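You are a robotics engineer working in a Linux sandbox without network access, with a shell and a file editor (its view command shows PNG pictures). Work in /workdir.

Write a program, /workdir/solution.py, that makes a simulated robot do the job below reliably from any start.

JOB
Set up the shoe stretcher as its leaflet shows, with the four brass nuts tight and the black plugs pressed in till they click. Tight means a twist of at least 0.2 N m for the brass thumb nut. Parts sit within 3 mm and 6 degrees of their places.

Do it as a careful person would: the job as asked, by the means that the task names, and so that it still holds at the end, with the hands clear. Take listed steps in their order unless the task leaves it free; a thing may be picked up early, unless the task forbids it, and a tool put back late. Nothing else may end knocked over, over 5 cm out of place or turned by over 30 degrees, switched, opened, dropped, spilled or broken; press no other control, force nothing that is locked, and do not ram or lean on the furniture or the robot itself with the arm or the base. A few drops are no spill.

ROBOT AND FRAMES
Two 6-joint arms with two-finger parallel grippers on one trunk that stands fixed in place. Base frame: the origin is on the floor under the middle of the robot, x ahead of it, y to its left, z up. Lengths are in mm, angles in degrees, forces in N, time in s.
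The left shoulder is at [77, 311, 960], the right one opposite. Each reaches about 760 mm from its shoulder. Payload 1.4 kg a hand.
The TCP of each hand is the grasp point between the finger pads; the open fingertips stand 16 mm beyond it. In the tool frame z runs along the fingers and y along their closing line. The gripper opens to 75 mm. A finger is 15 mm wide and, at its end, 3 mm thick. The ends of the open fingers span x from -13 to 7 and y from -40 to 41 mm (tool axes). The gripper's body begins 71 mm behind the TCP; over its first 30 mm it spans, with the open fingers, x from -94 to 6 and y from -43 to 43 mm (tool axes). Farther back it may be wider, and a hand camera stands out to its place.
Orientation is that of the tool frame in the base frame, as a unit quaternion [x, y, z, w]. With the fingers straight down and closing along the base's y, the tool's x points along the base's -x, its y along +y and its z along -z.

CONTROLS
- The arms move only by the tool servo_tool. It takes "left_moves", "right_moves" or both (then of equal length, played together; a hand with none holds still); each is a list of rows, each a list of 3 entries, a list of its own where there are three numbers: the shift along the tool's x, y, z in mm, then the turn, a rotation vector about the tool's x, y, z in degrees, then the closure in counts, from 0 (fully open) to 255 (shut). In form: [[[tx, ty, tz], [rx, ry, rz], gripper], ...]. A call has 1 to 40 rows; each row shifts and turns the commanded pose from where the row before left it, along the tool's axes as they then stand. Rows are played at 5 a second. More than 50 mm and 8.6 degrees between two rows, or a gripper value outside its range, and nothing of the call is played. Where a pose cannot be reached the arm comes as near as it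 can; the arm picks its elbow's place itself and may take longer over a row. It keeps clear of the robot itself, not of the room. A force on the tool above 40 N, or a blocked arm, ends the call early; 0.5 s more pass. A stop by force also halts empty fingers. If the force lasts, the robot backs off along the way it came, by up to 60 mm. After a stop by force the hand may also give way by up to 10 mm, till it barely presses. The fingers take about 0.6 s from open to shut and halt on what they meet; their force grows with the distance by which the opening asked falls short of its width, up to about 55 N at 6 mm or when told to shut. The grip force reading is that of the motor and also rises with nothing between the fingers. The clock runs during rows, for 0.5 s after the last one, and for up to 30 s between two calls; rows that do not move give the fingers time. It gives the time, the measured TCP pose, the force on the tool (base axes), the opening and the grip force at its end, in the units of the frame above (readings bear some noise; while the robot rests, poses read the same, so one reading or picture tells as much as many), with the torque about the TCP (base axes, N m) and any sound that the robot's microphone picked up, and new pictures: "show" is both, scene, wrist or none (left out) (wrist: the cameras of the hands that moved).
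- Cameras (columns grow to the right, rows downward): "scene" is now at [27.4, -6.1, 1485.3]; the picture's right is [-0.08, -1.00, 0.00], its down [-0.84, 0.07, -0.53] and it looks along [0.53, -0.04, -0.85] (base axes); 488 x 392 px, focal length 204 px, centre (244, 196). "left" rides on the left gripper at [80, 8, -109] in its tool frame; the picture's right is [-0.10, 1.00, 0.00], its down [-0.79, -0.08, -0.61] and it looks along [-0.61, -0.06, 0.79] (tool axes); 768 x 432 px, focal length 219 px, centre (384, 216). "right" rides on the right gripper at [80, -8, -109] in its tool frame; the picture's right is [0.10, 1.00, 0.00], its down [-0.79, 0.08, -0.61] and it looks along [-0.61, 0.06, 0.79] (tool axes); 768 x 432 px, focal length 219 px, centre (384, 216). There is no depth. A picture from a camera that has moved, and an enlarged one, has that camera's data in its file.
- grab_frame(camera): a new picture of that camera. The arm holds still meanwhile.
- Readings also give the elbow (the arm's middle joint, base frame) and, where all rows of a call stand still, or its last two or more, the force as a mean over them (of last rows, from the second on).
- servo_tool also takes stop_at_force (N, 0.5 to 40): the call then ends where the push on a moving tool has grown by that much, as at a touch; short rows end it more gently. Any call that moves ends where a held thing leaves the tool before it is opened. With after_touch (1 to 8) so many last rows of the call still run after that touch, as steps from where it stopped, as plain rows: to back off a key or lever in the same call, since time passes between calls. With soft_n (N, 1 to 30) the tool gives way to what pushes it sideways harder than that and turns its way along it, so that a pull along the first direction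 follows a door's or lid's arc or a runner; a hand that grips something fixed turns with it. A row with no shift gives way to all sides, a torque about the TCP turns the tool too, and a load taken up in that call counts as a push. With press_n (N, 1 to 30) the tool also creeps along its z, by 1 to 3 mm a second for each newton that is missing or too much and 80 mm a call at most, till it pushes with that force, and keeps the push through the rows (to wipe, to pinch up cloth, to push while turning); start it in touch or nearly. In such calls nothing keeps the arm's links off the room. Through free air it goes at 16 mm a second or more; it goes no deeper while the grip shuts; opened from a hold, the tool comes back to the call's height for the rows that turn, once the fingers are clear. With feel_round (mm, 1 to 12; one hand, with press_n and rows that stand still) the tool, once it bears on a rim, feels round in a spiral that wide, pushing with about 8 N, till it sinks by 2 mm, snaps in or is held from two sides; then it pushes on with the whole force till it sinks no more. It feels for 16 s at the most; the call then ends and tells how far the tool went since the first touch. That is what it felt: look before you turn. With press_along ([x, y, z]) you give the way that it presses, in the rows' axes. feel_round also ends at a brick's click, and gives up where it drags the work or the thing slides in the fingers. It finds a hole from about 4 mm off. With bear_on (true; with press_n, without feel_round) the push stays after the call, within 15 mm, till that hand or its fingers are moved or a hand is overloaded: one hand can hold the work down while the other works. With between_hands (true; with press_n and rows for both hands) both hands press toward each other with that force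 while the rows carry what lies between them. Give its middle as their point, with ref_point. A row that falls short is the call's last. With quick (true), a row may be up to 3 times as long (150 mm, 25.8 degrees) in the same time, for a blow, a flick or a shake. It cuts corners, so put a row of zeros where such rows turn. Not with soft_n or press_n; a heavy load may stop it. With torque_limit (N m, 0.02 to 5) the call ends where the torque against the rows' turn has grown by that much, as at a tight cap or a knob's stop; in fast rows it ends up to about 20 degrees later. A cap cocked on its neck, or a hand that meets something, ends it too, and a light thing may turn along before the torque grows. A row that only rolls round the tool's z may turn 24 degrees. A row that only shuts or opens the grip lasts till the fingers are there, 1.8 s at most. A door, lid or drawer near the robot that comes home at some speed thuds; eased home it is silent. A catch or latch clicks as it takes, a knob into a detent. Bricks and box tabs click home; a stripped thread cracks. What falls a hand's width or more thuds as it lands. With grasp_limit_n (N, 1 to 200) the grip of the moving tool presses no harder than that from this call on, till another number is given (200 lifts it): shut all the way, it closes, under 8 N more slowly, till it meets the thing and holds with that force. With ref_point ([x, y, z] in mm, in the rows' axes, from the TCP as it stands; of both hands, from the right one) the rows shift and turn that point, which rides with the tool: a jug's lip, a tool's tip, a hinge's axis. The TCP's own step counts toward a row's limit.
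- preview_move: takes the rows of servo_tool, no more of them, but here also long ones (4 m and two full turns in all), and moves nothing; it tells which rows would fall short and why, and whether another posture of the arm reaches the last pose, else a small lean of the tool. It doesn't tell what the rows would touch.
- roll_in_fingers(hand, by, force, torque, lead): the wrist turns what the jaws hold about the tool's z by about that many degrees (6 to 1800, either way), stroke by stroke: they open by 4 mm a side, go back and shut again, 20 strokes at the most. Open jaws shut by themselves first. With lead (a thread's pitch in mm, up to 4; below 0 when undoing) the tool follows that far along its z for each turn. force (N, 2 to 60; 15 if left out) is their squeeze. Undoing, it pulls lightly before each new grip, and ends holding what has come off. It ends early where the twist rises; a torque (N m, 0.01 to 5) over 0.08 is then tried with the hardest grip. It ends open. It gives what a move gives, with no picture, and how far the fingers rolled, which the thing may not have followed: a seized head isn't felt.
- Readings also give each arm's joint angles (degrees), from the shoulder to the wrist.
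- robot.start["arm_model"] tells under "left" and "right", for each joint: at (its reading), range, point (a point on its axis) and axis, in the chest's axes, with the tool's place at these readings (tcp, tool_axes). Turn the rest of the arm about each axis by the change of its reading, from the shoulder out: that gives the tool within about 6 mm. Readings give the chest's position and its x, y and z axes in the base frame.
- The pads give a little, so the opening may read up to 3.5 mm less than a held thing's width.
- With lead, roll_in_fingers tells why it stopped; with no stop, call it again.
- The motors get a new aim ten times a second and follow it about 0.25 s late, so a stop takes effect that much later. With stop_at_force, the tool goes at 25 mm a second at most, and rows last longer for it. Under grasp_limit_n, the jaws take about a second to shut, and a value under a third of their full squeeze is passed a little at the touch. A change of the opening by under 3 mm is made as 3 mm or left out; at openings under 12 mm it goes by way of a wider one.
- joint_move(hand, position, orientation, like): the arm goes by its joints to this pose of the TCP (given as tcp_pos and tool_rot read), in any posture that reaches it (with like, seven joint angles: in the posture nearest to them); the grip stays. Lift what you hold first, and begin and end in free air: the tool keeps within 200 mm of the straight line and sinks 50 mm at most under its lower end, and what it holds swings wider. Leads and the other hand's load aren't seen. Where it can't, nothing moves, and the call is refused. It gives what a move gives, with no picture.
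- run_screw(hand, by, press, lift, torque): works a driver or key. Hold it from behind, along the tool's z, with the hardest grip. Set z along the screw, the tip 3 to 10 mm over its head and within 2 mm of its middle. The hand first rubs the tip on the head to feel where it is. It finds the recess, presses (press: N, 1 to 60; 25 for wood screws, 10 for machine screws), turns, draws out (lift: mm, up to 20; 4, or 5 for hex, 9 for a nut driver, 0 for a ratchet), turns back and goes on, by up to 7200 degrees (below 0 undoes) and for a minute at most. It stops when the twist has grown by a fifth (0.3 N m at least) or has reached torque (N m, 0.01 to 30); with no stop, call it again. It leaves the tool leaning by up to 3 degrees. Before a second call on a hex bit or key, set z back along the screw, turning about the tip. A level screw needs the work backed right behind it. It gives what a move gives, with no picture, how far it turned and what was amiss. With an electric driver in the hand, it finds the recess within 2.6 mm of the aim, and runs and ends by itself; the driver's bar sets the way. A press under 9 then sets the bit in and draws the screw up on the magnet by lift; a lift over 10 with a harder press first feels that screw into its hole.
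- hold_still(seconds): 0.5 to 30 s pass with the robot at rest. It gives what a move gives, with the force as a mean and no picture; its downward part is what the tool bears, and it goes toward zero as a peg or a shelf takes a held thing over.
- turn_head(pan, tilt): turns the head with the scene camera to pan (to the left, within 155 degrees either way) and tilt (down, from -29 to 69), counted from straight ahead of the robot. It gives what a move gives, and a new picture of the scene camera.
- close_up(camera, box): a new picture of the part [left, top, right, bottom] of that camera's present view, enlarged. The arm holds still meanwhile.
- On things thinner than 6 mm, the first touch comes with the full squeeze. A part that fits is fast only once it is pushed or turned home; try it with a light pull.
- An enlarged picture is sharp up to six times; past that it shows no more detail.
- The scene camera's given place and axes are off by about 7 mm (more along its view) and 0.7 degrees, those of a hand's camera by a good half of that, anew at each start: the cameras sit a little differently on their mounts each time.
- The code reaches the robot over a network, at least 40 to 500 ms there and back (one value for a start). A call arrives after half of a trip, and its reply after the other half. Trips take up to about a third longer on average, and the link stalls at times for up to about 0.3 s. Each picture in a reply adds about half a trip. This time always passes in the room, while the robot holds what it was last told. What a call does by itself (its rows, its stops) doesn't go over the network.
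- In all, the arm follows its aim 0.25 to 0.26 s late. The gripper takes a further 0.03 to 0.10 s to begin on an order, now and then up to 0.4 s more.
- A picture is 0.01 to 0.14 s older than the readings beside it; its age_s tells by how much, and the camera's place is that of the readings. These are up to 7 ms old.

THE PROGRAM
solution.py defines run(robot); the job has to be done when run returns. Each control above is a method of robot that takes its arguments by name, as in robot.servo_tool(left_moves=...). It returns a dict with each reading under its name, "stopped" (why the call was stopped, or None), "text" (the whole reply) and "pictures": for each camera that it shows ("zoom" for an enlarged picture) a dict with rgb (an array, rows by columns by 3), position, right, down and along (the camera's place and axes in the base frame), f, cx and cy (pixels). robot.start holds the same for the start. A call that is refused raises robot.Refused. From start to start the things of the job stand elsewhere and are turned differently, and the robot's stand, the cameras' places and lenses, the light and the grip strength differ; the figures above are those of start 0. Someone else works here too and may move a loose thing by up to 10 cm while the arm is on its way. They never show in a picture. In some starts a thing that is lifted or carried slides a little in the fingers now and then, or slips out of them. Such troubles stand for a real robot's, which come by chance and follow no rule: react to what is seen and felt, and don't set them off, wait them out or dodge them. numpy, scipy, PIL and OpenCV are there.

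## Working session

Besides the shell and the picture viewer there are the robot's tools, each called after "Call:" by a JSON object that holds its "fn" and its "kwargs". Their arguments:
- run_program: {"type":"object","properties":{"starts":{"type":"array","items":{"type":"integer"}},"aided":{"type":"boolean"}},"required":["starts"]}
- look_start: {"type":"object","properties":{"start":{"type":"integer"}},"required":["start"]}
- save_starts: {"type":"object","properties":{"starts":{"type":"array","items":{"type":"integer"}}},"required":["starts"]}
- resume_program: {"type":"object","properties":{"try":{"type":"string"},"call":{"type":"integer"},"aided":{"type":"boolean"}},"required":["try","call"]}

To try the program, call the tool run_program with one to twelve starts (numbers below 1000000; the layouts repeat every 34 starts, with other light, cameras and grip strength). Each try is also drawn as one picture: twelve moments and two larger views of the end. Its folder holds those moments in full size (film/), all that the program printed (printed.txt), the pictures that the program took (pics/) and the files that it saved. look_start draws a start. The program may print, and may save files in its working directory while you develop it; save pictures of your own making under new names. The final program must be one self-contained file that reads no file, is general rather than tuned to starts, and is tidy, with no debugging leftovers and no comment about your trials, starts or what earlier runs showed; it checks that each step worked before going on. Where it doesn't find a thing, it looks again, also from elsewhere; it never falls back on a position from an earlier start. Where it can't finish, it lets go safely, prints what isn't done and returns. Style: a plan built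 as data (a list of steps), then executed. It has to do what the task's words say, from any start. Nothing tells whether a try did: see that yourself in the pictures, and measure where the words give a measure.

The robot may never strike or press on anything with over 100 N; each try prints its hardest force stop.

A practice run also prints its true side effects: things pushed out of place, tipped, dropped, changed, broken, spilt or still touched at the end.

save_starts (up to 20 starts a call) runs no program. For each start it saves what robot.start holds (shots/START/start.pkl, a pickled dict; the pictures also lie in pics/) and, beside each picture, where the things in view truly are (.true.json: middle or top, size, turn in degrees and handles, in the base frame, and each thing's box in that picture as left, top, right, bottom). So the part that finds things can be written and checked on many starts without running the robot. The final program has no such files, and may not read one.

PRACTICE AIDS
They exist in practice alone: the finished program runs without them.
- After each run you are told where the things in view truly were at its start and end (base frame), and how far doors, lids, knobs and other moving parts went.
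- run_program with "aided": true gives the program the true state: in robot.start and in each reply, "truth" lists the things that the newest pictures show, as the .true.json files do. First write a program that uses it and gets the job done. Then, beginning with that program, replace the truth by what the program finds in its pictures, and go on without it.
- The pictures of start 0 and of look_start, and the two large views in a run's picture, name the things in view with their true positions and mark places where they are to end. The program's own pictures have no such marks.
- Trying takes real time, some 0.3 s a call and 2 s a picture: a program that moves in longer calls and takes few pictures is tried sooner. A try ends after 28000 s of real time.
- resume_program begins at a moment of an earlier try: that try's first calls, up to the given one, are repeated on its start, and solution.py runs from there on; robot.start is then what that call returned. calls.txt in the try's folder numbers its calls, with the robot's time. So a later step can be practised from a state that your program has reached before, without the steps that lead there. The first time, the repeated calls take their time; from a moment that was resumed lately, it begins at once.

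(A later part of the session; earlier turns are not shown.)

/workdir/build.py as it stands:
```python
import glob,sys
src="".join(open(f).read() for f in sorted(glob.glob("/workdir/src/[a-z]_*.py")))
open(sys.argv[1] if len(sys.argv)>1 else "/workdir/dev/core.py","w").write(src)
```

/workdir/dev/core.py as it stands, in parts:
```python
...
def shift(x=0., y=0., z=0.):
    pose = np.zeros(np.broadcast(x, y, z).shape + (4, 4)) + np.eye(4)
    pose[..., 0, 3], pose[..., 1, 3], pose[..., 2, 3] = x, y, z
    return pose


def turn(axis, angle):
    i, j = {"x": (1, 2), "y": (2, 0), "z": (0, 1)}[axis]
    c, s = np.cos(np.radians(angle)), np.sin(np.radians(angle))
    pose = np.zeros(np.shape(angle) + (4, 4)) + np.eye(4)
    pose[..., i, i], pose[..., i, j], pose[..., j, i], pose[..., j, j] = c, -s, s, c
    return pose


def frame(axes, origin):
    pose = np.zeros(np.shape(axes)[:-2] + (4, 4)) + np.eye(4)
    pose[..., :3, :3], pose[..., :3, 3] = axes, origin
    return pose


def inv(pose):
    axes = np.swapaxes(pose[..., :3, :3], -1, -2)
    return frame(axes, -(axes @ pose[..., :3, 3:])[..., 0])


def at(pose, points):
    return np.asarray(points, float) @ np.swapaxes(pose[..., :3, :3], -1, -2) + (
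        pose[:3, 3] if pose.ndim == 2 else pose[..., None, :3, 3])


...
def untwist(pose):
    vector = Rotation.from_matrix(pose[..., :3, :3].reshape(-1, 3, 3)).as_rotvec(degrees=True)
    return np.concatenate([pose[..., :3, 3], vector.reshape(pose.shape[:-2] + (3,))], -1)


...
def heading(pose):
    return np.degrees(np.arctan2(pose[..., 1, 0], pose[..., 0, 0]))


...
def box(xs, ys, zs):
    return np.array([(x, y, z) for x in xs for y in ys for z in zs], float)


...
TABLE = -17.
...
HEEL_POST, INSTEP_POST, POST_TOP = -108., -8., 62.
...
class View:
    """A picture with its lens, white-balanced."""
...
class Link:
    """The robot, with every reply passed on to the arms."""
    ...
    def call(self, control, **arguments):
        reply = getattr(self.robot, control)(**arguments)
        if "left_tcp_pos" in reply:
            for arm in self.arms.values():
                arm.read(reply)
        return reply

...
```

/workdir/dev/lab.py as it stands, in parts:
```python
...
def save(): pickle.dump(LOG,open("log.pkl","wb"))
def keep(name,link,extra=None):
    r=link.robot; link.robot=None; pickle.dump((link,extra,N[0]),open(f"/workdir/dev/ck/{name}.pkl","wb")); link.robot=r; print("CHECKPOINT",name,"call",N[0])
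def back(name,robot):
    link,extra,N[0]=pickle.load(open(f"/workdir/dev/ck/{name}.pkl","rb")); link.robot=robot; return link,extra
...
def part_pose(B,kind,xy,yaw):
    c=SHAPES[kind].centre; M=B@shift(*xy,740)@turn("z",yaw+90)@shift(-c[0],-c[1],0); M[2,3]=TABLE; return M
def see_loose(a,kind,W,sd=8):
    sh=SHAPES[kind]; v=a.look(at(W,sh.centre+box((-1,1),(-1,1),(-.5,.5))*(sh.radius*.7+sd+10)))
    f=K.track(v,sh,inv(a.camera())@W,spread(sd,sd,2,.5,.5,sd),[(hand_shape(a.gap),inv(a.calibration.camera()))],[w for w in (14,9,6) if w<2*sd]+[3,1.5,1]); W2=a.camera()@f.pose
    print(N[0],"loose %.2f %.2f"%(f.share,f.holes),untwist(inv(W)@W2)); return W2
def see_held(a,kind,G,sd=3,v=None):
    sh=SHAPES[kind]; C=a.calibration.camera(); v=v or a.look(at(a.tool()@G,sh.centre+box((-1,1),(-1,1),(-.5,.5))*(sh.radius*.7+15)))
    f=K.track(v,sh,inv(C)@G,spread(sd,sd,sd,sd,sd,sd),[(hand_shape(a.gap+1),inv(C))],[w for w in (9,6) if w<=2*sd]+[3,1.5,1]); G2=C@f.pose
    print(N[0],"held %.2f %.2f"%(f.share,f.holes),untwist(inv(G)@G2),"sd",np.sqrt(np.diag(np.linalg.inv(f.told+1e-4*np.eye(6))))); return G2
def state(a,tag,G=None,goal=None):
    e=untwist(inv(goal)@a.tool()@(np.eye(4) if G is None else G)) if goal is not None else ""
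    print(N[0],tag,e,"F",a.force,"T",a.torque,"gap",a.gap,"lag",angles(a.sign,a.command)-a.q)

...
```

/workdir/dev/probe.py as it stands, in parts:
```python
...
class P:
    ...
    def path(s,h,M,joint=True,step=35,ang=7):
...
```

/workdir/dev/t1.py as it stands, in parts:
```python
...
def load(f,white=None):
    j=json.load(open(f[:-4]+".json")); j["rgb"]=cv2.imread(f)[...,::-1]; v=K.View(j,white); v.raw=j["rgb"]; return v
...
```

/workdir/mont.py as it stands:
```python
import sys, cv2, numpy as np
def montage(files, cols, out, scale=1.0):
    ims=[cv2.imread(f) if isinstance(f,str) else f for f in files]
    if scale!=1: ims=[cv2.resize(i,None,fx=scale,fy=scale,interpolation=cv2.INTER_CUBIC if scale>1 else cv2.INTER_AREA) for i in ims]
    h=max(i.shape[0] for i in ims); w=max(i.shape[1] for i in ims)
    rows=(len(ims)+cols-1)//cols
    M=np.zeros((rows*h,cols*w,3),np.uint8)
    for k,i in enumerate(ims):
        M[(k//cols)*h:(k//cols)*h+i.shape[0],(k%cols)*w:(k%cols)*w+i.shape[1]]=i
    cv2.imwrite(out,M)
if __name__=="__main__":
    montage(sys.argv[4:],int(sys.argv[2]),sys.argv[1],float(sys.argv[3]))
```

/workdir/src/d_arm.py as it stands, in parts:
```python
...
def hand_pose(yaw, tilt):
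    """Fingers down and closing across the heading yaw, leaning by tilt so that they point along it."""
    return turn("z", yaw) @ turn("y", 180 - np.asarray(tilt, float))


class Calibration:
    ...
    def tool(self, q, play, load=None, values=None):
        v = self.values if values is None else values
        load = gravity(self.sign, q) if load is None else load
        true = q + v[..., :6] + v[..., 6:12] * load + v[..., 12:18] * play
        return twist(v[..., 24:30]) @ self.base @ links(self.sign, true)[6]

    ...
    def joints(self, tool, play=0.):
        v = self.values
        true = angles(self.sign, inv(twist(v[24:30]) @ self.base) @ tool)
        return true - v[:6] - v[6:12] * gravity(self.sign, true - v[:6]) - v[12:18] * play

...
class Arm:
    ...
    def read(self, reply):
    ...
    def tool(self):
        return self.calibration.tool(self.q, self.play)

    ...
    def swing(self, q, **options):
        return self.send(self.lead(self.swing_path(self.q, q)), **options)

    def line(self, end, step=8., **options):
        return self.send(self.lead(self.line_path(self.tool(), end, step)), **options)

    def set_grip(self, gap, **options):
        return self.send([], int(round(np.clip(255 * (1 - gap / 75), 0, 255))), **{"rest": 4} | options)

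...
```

View /workdir/v/a.png

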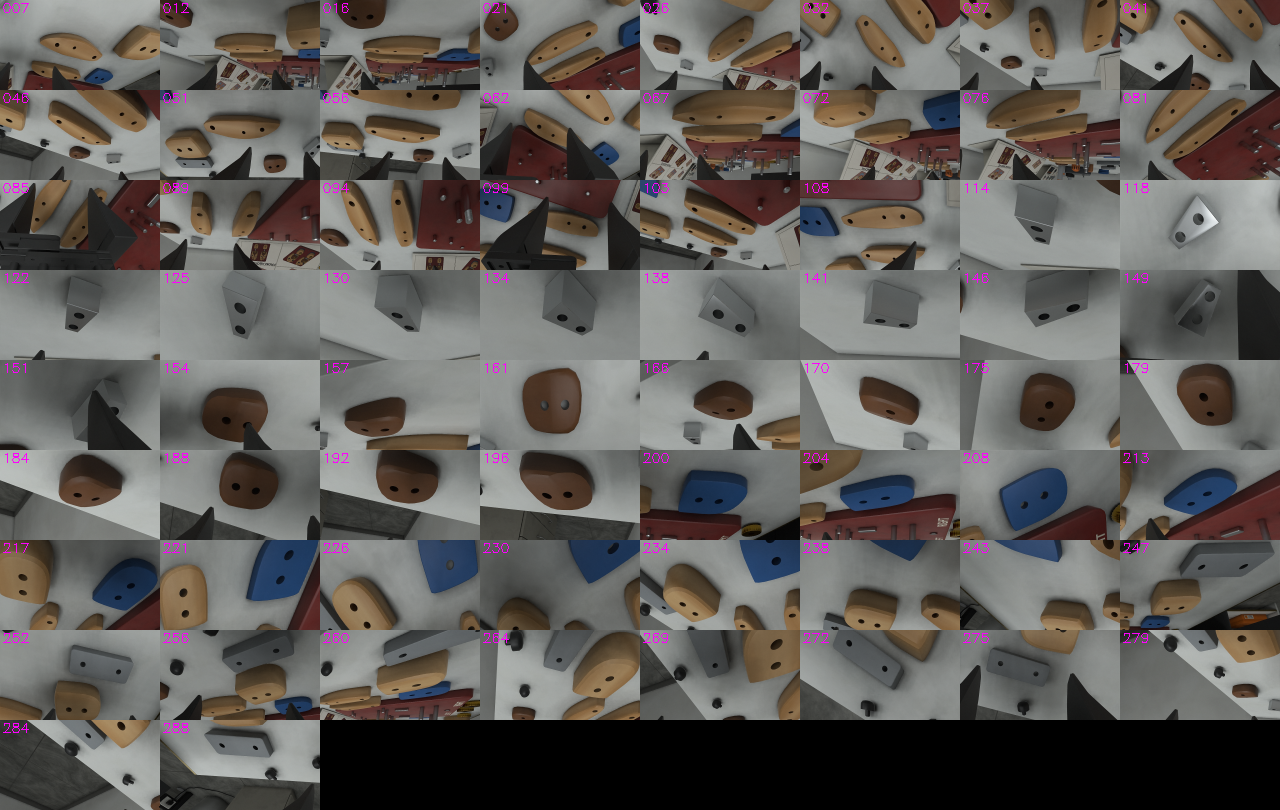

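```bash
cd /workdir; cat >> dev/lab.py <<'E'
def peck(a,G,goal,bias,depth=7,n=8):
    for k in range(n):
        aim=goal@shift(*-bias)
        a.line(shift(z=22)@aim@inv(G),10,rest=1)
        a.line(shift(z=-depth)@aim@inv(G),5,rest=2); state(a,"peck",G,goal); e=untwist(inv(goal)@a.tool()@G)
        if e[2]<-2.5: return True
        bias[:2]+=.7*e[:2]
def upright(W,z=None): return shift(*W[:2,3],W[2,3] if z is None else z)@turn("z",heading(W))
E
cat > solution.py <<'E'
import sys; sys.path.insert(0,"/workdir/dev")
from lab import *
def run(robot):
    L,B=back("cal7",robot); a=L.arms["right"]; cal=a.calibration
    kind="nut"; W=part_pose(B,kind,(203,-108),-90)
    grasp=shift(0,0,19)@hand_pose(20,-30)
    a.swing(cal.joints(shift(20,0,120)@W@grasp),rest=2)
    a.line(shift(10,0,40)@W@grasp,15,rest=3); W=upright(see_loose(a,kind,W,8),TABLE)
    a.set_grip(45)
    a.line(shift(z=22)@W@grasp,rest=3); state(a,"above",None,W@grasp); W=upright(see_loose(a,kind,W,2),TABLE)
    a.line(W@grasp,5,rest=3); state(a,"down",None,W@grasp); W=upright(see_loose(a,kind,W,2),TABLE)
    a.set_grip(0); state(a,"shut",None,W@grasp); G=inv(a.tool())@W; G=see_held(a,kind,G)
    a.line(shift(20,0,110)@a.tool(),15,rest=3); G=see_held(a,kind,G)
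    W=shift(-70,0,0)@turn("z",heading(a.tool()@G))
    a.line(shift(z=80)@W@inv(G),15); a.line(shift(z=-2)@W@inv(G),5); state(a,"set",G,W); a.set_grip(45); W=upright(a.tool()@G,0)
    a.line(shift(z=70)@a.tool(),15); W=upright(see_loose(a,kind,W,3),0)
    for yaw,tilt in ((0,30),(60,40),(30,0)):
        a.swing(cal.joints(shift(z=75)@shift(*W[:3,3])@hand_pose(yaw,tilt)),rest=3); W=upright(see_loose(a,kind,W,2),0)
    W=shift(*W[:3,3]); grasp=shift(0,0,19)@hand_pose(0,0)
    a.line(shift(z=22)@W@grasp,rest=3); W=shift(*see_loose(a,kind,W,2)[:2,3],0)
    a.line(W@grasp,5,rest=3); state(a,"down",None,W@grasp); W=shift(*see_loose(a,kind,W,2)[:2,3],0)
    a.set_grip(0); state(a,"shut",None,W@grasp); G=inv(a.tool())@W; G=see_held(a,kind,G)
    a.line(shift(z=90)@a.tool(),15,rest=3); G=see_held(a,kind,G)
    goal=shift(HEEL_POST,-66,POST_TOP)
    a.line(shift(z=25)@goal@inv(G),15); keep("nut7",L,(B,G))
    bias=np.array([-2.,-1.5,0]); peck(a,G,goal,bias,n=4); G=see_held(a,kind,G)
    save()
E
```

```text
(no output)
```

Call:
{"fn": "resume_program", "kwargs": {"try": "017_start7", "call": 17}}

```text
start 7: the program crashed; ended at 53 s after 18 calls; force stops 4, the hardest at 46 N; side effects: none; picture: runs/024_start7/film.png
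truly, at the start (base frame, mm): left outer toe half middle [448.0, 246.0, 753.0], turned -103.0 degrees; left inner toe half middle [442.0, 140.0, 753.0], turned -94.0 degrees; spreader wedge middle [373.0, 400.0, 753.0], turned -6.0 degrees; instep block middle [484.0, 376.0, 750.0], turned -162.0 degrees; heel riser middle [286.0, 141.0, 746.0], turned -97.0 degrees; heel block middle [194.0, 226.0, 757.0], turned 2.0 degrees; right outer toe half middle [446.0, -263.0, 753.0], turned -99.0 degrees; right inner toe half middle [444.0, -177.0, 753.0], turned -82.0 degrees; spreader wedge middle [606.0, -311.0, 753.0], turned -27.0 degrees; instep block middle [512.0, -376.0, 750.0], turned -83.0 degrees; heel riser middle [295.0, -188.0, 746.0], turned -91.0 degrees; heel block middle [311.0, -308.0, 757.0], turned -84.0 degrees; pressure plug middle [608.0, 346.0, 749.0], turned 42.0 degrees; pressure plug middle [245.0, 397.0, 749.0], turned -87.0 degrees; brass thumb nut middle [196.0, -115.0, 747.0], turned 177.0 degrees; brass thumb nut middle [189.0, 151.0, 747.0], turned 21.0 degrees
truly, at the end (base frame, mm): left outer toe half middle [448.0, 246.0, 753.0], turned -103.0 degrees; left inner toe half middle [442.0, 140.0, 753.0], turned -94.0 degrees; spreader wedge middle [373.0, 400.0, 753.0], turned -6.0 degrees; instep block middle [484.0, 376.0, 750.0], turned -162.0 degrees; heel riser middle [286.0, 141.0, 746.0], turned -97.0 degrees; heel block middle [194.0, 226.0, 757.0], turned 2.0 degrees; right outer toe half middle [446.0, -263.0, 753.0], turned -99.0 degrees; right inner toe half middle [444.0, -177.0, 753.0], turned -82.0 degrees; spreader wedge middle [606.0, -311.0, 753.0], turned -27.0 degrees; instep block middle [512.0, -376.0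, 750.0], turned -83.0 degrees; heel riser middle [295.0, -188.0, 746.0], turned -91.0 degrees; heel block middle [311.0, -308.0, 757.0], turned -84.0 degrees; pressure plug middle [608.0, 346.0, 749.0], turned 42.0 degrees; pressure plug middle [245.0, 397.0, 749.0], turned -87.0 degrees; brass thumb nut middle [223.0, -209.0, 747.0], turned 178.0 degrees; brass thumb nut middle [189.0, 151.0, 747.0], turned 21.0 degrees
ured one
27 shut [ 15.52   2.96 -28.19  -1.1    1.41   2.42] F [-0.1 -0.1 -0.3] T [-0.04 -0.03 -0.01] gap 17.2 lag [ 0.06 -0.08  0.11 -0.1  -0.05  0.17]
28 held 0.00 0.00 [ 0.  0. -0.  0. -0.  0.] sd [100. 100. 100. 100. 100. 100.]
   ! 29 servo_tool stopped in row 6 (right hand): the force on the tool passed its limit at 46 N (the readings are from after the stop); the commanded pose is now the measured one
31 held 0.05 1.00 [ 0.69 -1.68 -0.04  0.41  0.17  0.  ] sd [ 92.84  44.07  99.98  97.6   99.59 100.  ]
   ! 32 servo_tool stopped in row 7 (right hand): the force on the tool passed its limit at 40 N (the readings are from after the stop); the commanded pose is now the measured one
   ! 34 servo_tool stopped in row 14 (right hand): the force on the tool passed its limit at 40 N (the readings are from after the stop); the commanded pose is now the measured one
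Traceback (most recent call last):
  File "solution.py", line 15, in run
    a.line(shift(z=80)@W@inv(G),15); a.line(shift(z=-2)@W@inv(G),5); state(a,"set",G,W); a.set_grip(45); W=upright(a.tool()@G,0)
                                     ~~~~~~^^^^^^^^^^^^^^^^^^^^^^^^
  File "/workdir/dev/core.py", line 636, in line
    return self.send(self.lead(self.line_path(self.tool(), end, step)), **options)
           ~~~~~~~~~^^^^^^^^^^^^^^^^^^^^^^^^^^^^^^^^^^^^^^^^^^^^^^^^^^^^^^^^^^^^^^
  File "/workdir/dev/core.py", line 592, in send
    self.relax()
    ~~~~~~~~~~^^
  File "/workdir/dev/core.py", line 599, in relax
    self.link.call("joint_move", hand=self.name, position=self.command[:3, 3].tolist(),
    ~~~~~~~~~~~~~~^^^^^^^^^^^^^^^^^^^^^^^^^^^^^^^^^^^^^^^^^^^^^^^^^^^^^^^^^^^^^^^^^^^^^
  File "/workdir/dev/lab.py", line 8, in call
    r=_call(s,control,**kw); N[0]+=1
  File "/workdir/dev/core.py", line 659, in call
    reply = getattr(self.robot, control)(**arguments)
Refused: it found no way there; nothing moved
```

```bash
cd /workdir; python3 mont.py v/a.png 3 0.55 runs/024_start7/ov/*.jpg
```

```text
(no output)
```

View /workdir/v/a.png

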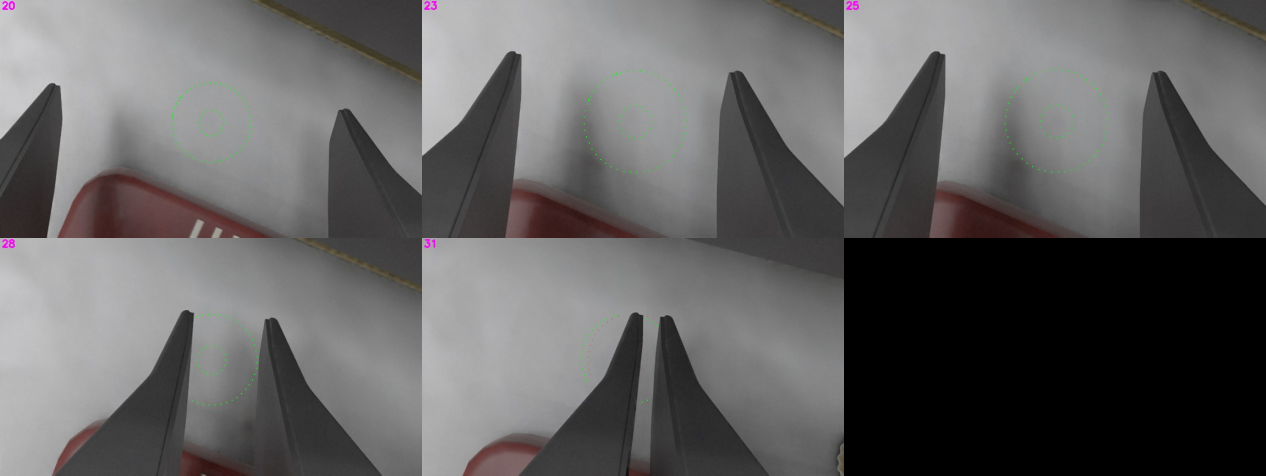

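```bash
cd /workdir
cat > solution.py <<'E'
import sys; sys.path.insert(0,"/workdir/dev")
from lab import *
def run(robot):
    L=Link(robot)
    for a in L.arms.values(): a.swing(np.array([-60,-10,105,75,90,0.]),rest=0)
    r=L.call("turn_head",pan=3,tilt=58); P={"native":r["pictures"]["scene"],"tiles":[]}
    for y in (116,194):
        for x in range(48,440,98):
            P["tiles"].append(((x,y,x+98,y+78),L.call("close_up",camera="scene",box=[x,y,x+98,y+78])["pictures"]["zoom"]))
    pickle.dump(P,open("survey.pkl","wb"))
E
python3 - <<'E'
import sys; sys.path.insert(0,"/workdir/dev")
from core import *
import json,glob
for st in range(20):
    j=json.load(open(f"/workdir/shots/{st}/pics/000_scene.json")); print(st,j["position"],j["f"],end="; ")
C=frame(np.array([[.05,-1,0],[-.847,-.044,-.53],[.529,.028,-.848]]).T,(27,0,1485))
for p in [(x,y,740) for x in (170,780) for y in (-540,600)]:
    c=at(inv(C),p); print(p,204*c[:2]/c[2]+(244,196))
E
```

```text
0 [27.4, -6.1, 1485.3] 203.8; 1 [26.0, 7.0, 1484.1] 219.4; 2 [23.7, 0.2, 1481.4] 199.1; 3 [16.3, 3.5, 1475.2] 195.2; 4 [23.4, 15.4, 1482.9] 226.5; 5 [25.7, 2.0, 1483.5] 182.0; 6 [20.3, 8.5, 1478.9] 189.4; 7 [19.2, -3.2, 1477.6] 227.3; 8 [23.1, -11.0, 1481.7] 229.5; 9 [36.5, -11.7, 1497.3] 213.0; 10 [21.1, 18.2, 1481.3] 207.0; 11 [26.4, -12.4, 1485.3] 229.4; 12 [25.3, 0.5, 1483.0] 183.4; 13 [33.0, -4.7, 1491.8] 192.0; 14 [16.0, 14.7, 1476.3] 220.0; 15 [22.4, -7.2, 1480.6] 246.8; 16 [19.5, 9.1, 1478.2] 239.9; 17 [21.3, -10.3, 1480.0] 241.2; 18 [15.2, 15.5, 1475.9] 208.9; 19 [20.2, -5.8, 1478.5] 246.0; (170, -540, 740) [405.2316857  283.66271214]
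(170, 600, 740) [ 77.00161418 265.66946743]
(780, -540, 740) [360.10174418 151.94685988]
(780, 600, 740) [134.41959238 143.51578809]
```

```bash
cd /workdir; python3 - <<'E'
s=open("src/d_arm.py").read()
s+='''
    def overview(self, points):
        """One large picture of the head's camera, joined from enlargements, that shows the points (base frame)."""
        picture = self.call("grab_frame", camera="scene")["pictures"]["scene"]
        lens, zoom = View(picture), 5
        pixels = np.clip(lens.pixels(at(inv(lens.given), points)), 0, lens.size)
        tile = lens.size // zoom
        count = np.minimum(np.ceil(np.ptp(pixels, axis=0) / (tile - 1)), zoom).astype(int)
        size = count * (tile - 1) + 1
        corner = np.clip((pixels.min(0) + pixels.max(0) - size) / 2, 0, lens.size - size).astype(int)
        whole = dict(picture, rgb=np.zeros((*(size[::-1] * zoom), 3), np.uint8), f=lens.f * zoom,
                     cx=(picture["cx"] - corner[0]) * zoom, cy=(picture["cy"] - corner[1]) * zoom)
        for place in np.ndindex(*count):
            first = corner + place * (tile - 1)
            part = self.call("close_up", camera="scene", box=[*first.tolist(), *(first + tile).tolist()])["pictures"]["zoom"]
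            k = whole["f"] / part["f"]
            move = [[k, 0, whole["cx"] - .5 - k * (part["cx"] - .5)], [0, k, whole["cy"] - .5 - k * (part["cy"] - .5)]]
            cv2.warpAffine(np.ascontiguousarray(part["rgb"]), np.array(move), whole["rgb"].shape[1::-1], whole["rgb"],
                           cv2.INTER_LINEAR, cv2.BORDER_TRANSPARENT)
        return whole
'''
open("src/d_arm.py","w").write(s)
E
python3 build.py
cat > solution.py <<'E'
import sys; sys.path.insert(0,"/workdir/dev")
from lab import *
def run(robot):
    L=Link(robot)
    for a in L.arms.values(): a.swing(np.array([-60,-10,105,75,90,0.]),rest=0)
    L.call("turn_head",pan=2,tilt=60)
    P=L.overview(box((175,780),(-500,560),(740,))); pickle.dump(P,open("survey.pkl","wb")); cv2.imwrite("survey.png",P["rgb"][...,::-1])
E
```

```text
(no output)
```

Call:
{"fn": "run_program", "kwargs": {"starts": [1,9]}}

```text
start 1: the program ran to its end; ended at 8 s after 12 calls; force stops 0; side effects: none; picture: runs/025_start1/film.png
truly, at the start (base frame, mm): left outer toe half middle [597.0, 266.0, 753.0], turned -98.0 degrees; left inner toe half middle [592.0, 188.0, 753.0], turned -83.0 degrees; spreader wedge middle [473.0, 276.0, 753.0], turned 43.0 degrees; instep block middle [355.0, 452.0, 750.0], turned -5.0 degrees; heel riser middle [335.0, -16.0, 746.0], turned 180.0 degrees; heel block middle [357.0, 216.0, 757.0], turned -16.0 degrees; right outer toe half middle [515.0, -236.0, 753.0], turned -83.0 degrees; right inner toe half middle [601.0, -128.0, 753.0], turned -100.0 degrees; spreader wedge middle [761.0, -217.0, 753.0], turned 83.0 degrees; instep block middle [733.0, -294.0, 750.0], turned 24.0 degrees; heel riser middle [454.0, -134.0, 746.0], turned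 -161.0 degrees; heel block middle [572.0, -361.0, 757.0], turned -3.0 degrees; pressure plug middle [342.0, 149.0, 749.0], turned 177.0 degrees; pressure plug middle [687.0, 360.0, 749.0], turned 82.0 degrees; brass thumb nut middle [387.0, 304.0, 747.0], turned -24.0 degrees; brass thumb nut middle [469.0, 169.0, 747.0], turned 61.0 degrees
truly, at the end (base frame, mm): left outer toe half middle [597.0, 266.0, 753.0], turned -98.0 degrees; left inner toe half middle [592.0, 188.0, 753.0], turned -83.0 degrees; spreader wedge middle [473.0, 276.0, 753.0], turned 43.0 degrees; instep block middle [355.0, 452.0, 750.0], turned -5.0 degrees; heel riser middle [335.0, -16.0, 746.0], turned 180.0 degrees; heel block middle [357.0, 216.0, 757.0], turned -16.0 degrees; right outer toe half middle [515.0, -236.0, 753.0], turned -83.0 degrees; right inner toe half middle [601.0, -128.0, 753.0], turned -100.0 degrees; spreader wedge middle [761.0, -217.0, 753.0], turned 83.0 degrees; instep block middle [733.0, -294.0, 750.0], turned 24.0 degrees; heel riser middle [454.0, -134.0, 746.0], turned -161.0 degrees; heel block middle [572.0, -361.0, 757.0], turned -3.0 degrees; pressure plug middle [342.0, 149.0, 749.0], turned 177.0 degrees; brass thumb nut middle [387.0, 304.0, 747.0], turned -24.0 degrees; brass thumb nut middle [469.0, 169.0, 747.0], turned 61.0 degrees; pressure plug middle [403.0, -272.0, 749.0], turned 151.0 degrees

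start 9: the program ran to its end; ended at 8 s after 12 calls; force stops 0; side effects: none; picture: runs/025_start9/film.png
truly, at the start (base frame, mm): left outer toe half middle [596.0, 251.0, 753.0], turned -81.0 degrees; left inner toe half middle [597.0, 145.0, 753.0], turned -71.0 degrees; spreader wedge middle [400.0, 385.0, 753.0], turned 103.0 degrees; instep block middle [617.0, 367.0, 750.0], turned 159.0 degrees; heel riser middle [417.0, 166.0, 746.0], turned -109.0 degrees; heel block middle [449.0, 259.0, 757.0], turned -96.0 degrees; right outer toe half middle [578.0, -296.0, 753.0], turned -95.0 degrees; right inner toe half middle [616.0, -190.0, 753.0], turned -100.0 degrees; spreader wedge middle [638.0, -404.0, 753.0], turned 8.0 degrees; instep block middle [725.0, -372.0, 750.0], turned -39.0 degrees; heel riser middle [447.0, -199.0, 746.0], turned -111.0 degrees; heel block middle [445.0, -305.0, 757.0], turned -97.0 degrees; pressure plug middle [353.0, 253.0, 749.0], turned 151.0 degrees; pressure plug middle [495.0, 384.0, 749.0], turned 2.0 degrees; brass thumb nut middle [537.0, 320.0, 747.0], turned 58.0 degrees; brass thumb nut middle [334.0, 87.0, 747.0], turned 128.0 degrees
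truly, at the end (base frame, mm): left outer toe half middle [596.0, 251.0, 753.0], turned -81.0 degrees; left inner toe half middle [597.0, 145.0, 753.0], turned -71.0 degrees; spreader wedge middle [400.0, 385.0, 753.0], turned 103.0 degrees; instep block middle [617.0, 367.0, 750.0], turned 159.0 degrees; heel riser middle [417.0, 166.0, 746.0], turned -109.0 degrees; heel block middle [449.0, 259.0, 757.0], turned -96.0 degrees; right outer toe half middle [578.0, -296.0, 753.0], turned -95.0 degrees; right inner toe half middle [616.0, -190.0, 753.0], turned -100.0 degrees; spreader wedge middle [638.0, -404.0, 753.0], turned 8.0 degrees; instep block middle [725.0, -372.0, 750.0], turned -39.0 degrees; heel riser middle [447.0, -199.0, 746.0], turned -111.0 degrees; heel block middle [445.0, -305.0, 757.0], turned -97.0 degrees; pressure plug middle [353.0, 253.0, 749.0], turned 151.0 degrees; pressure plug middle [495.0, 384.0, 749.0], turned 2.0 degrees; brass thumb nut middle [537.0, 320.0, 747.0], turned 58.0 degrees; brass thumb nut middle [334.0, 87.0, 747.0], turned 128.0 degrees
```

View /workdir/runs/025_start1/survey.png

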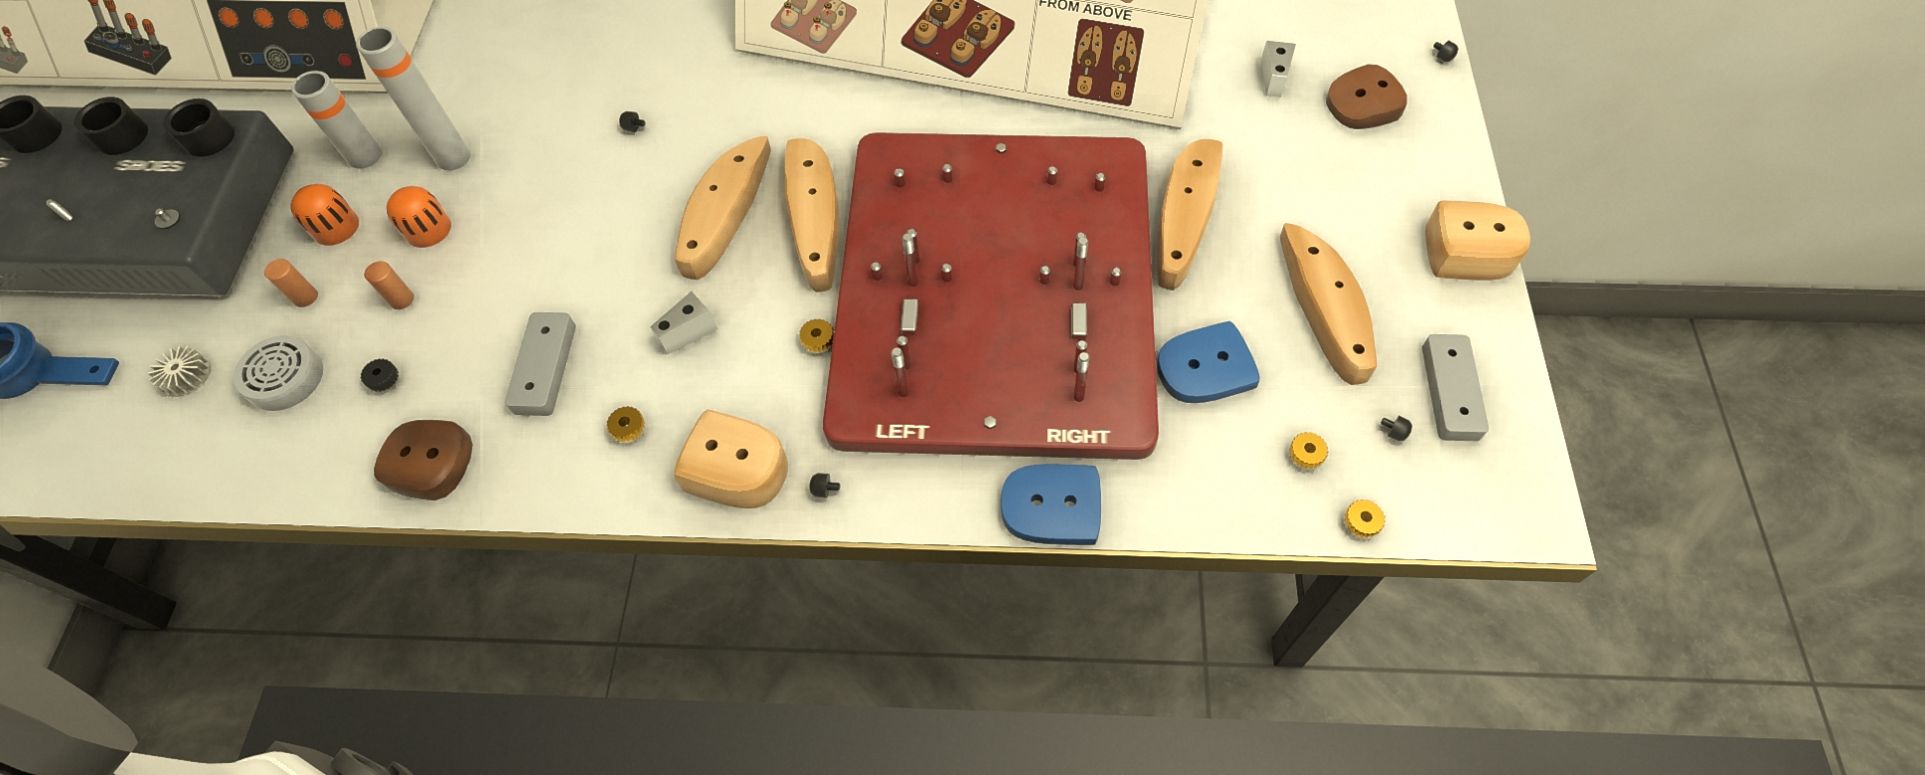

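View /workdir/runs/025_start9/survey.png

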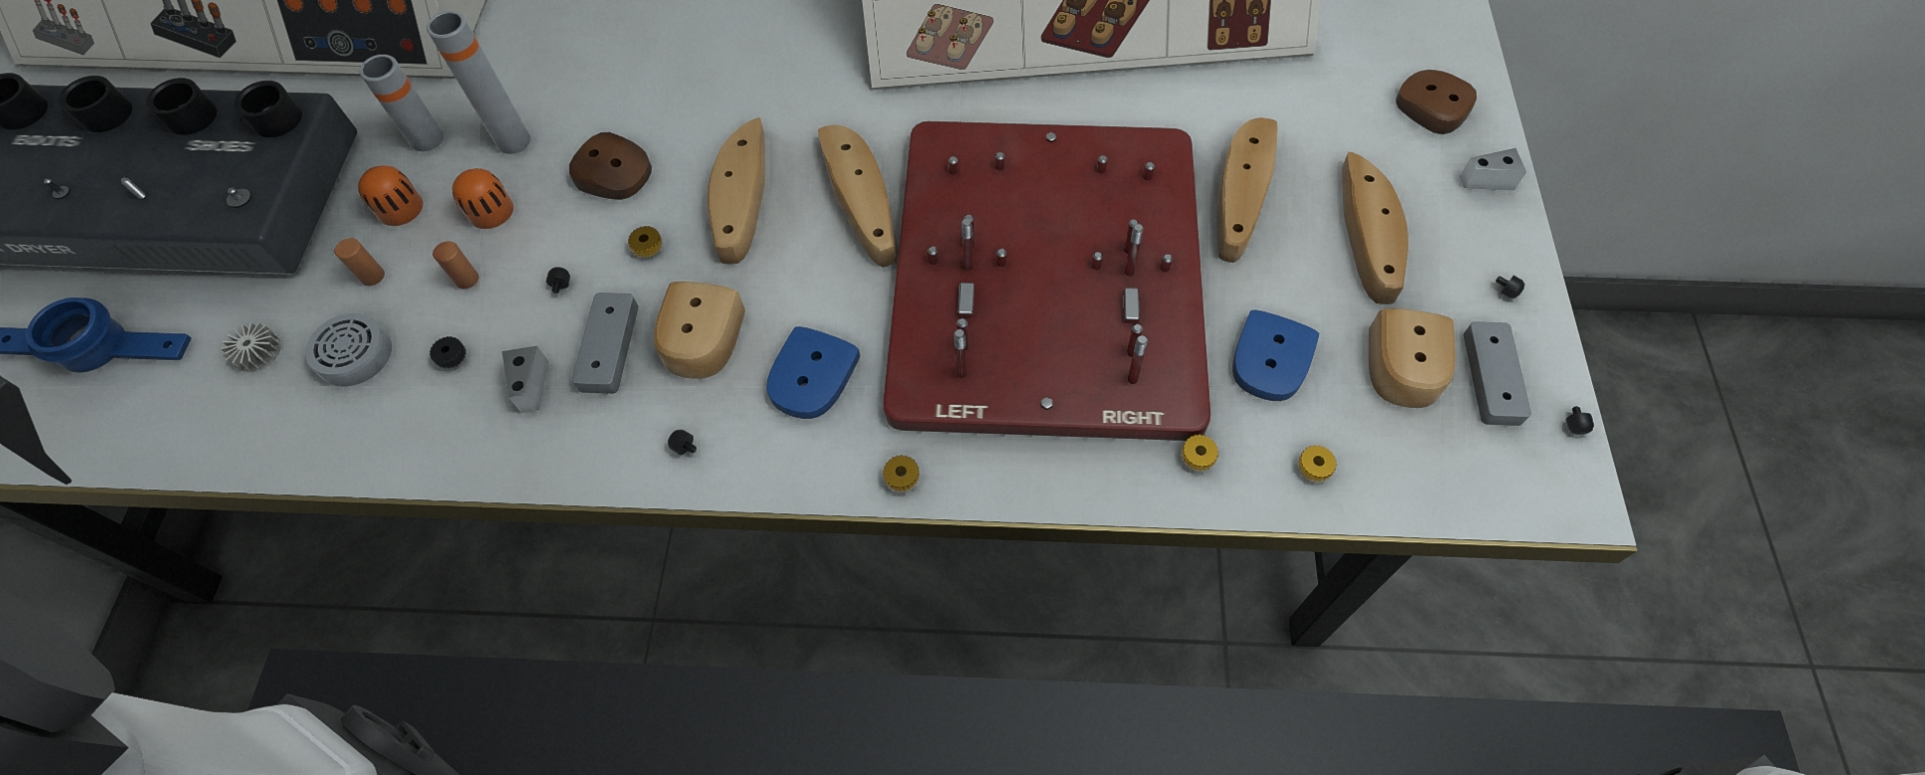

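```bash
cd /workdir
cat >> solution.py <<'E'
    L.call("turn_head",pan=-150,tilt=-20)
    for a in L.arms.values(): a.swing(np.array([-60,-30,60,0,90,0.]),rest=0)
E
```

```text
(no output)
```

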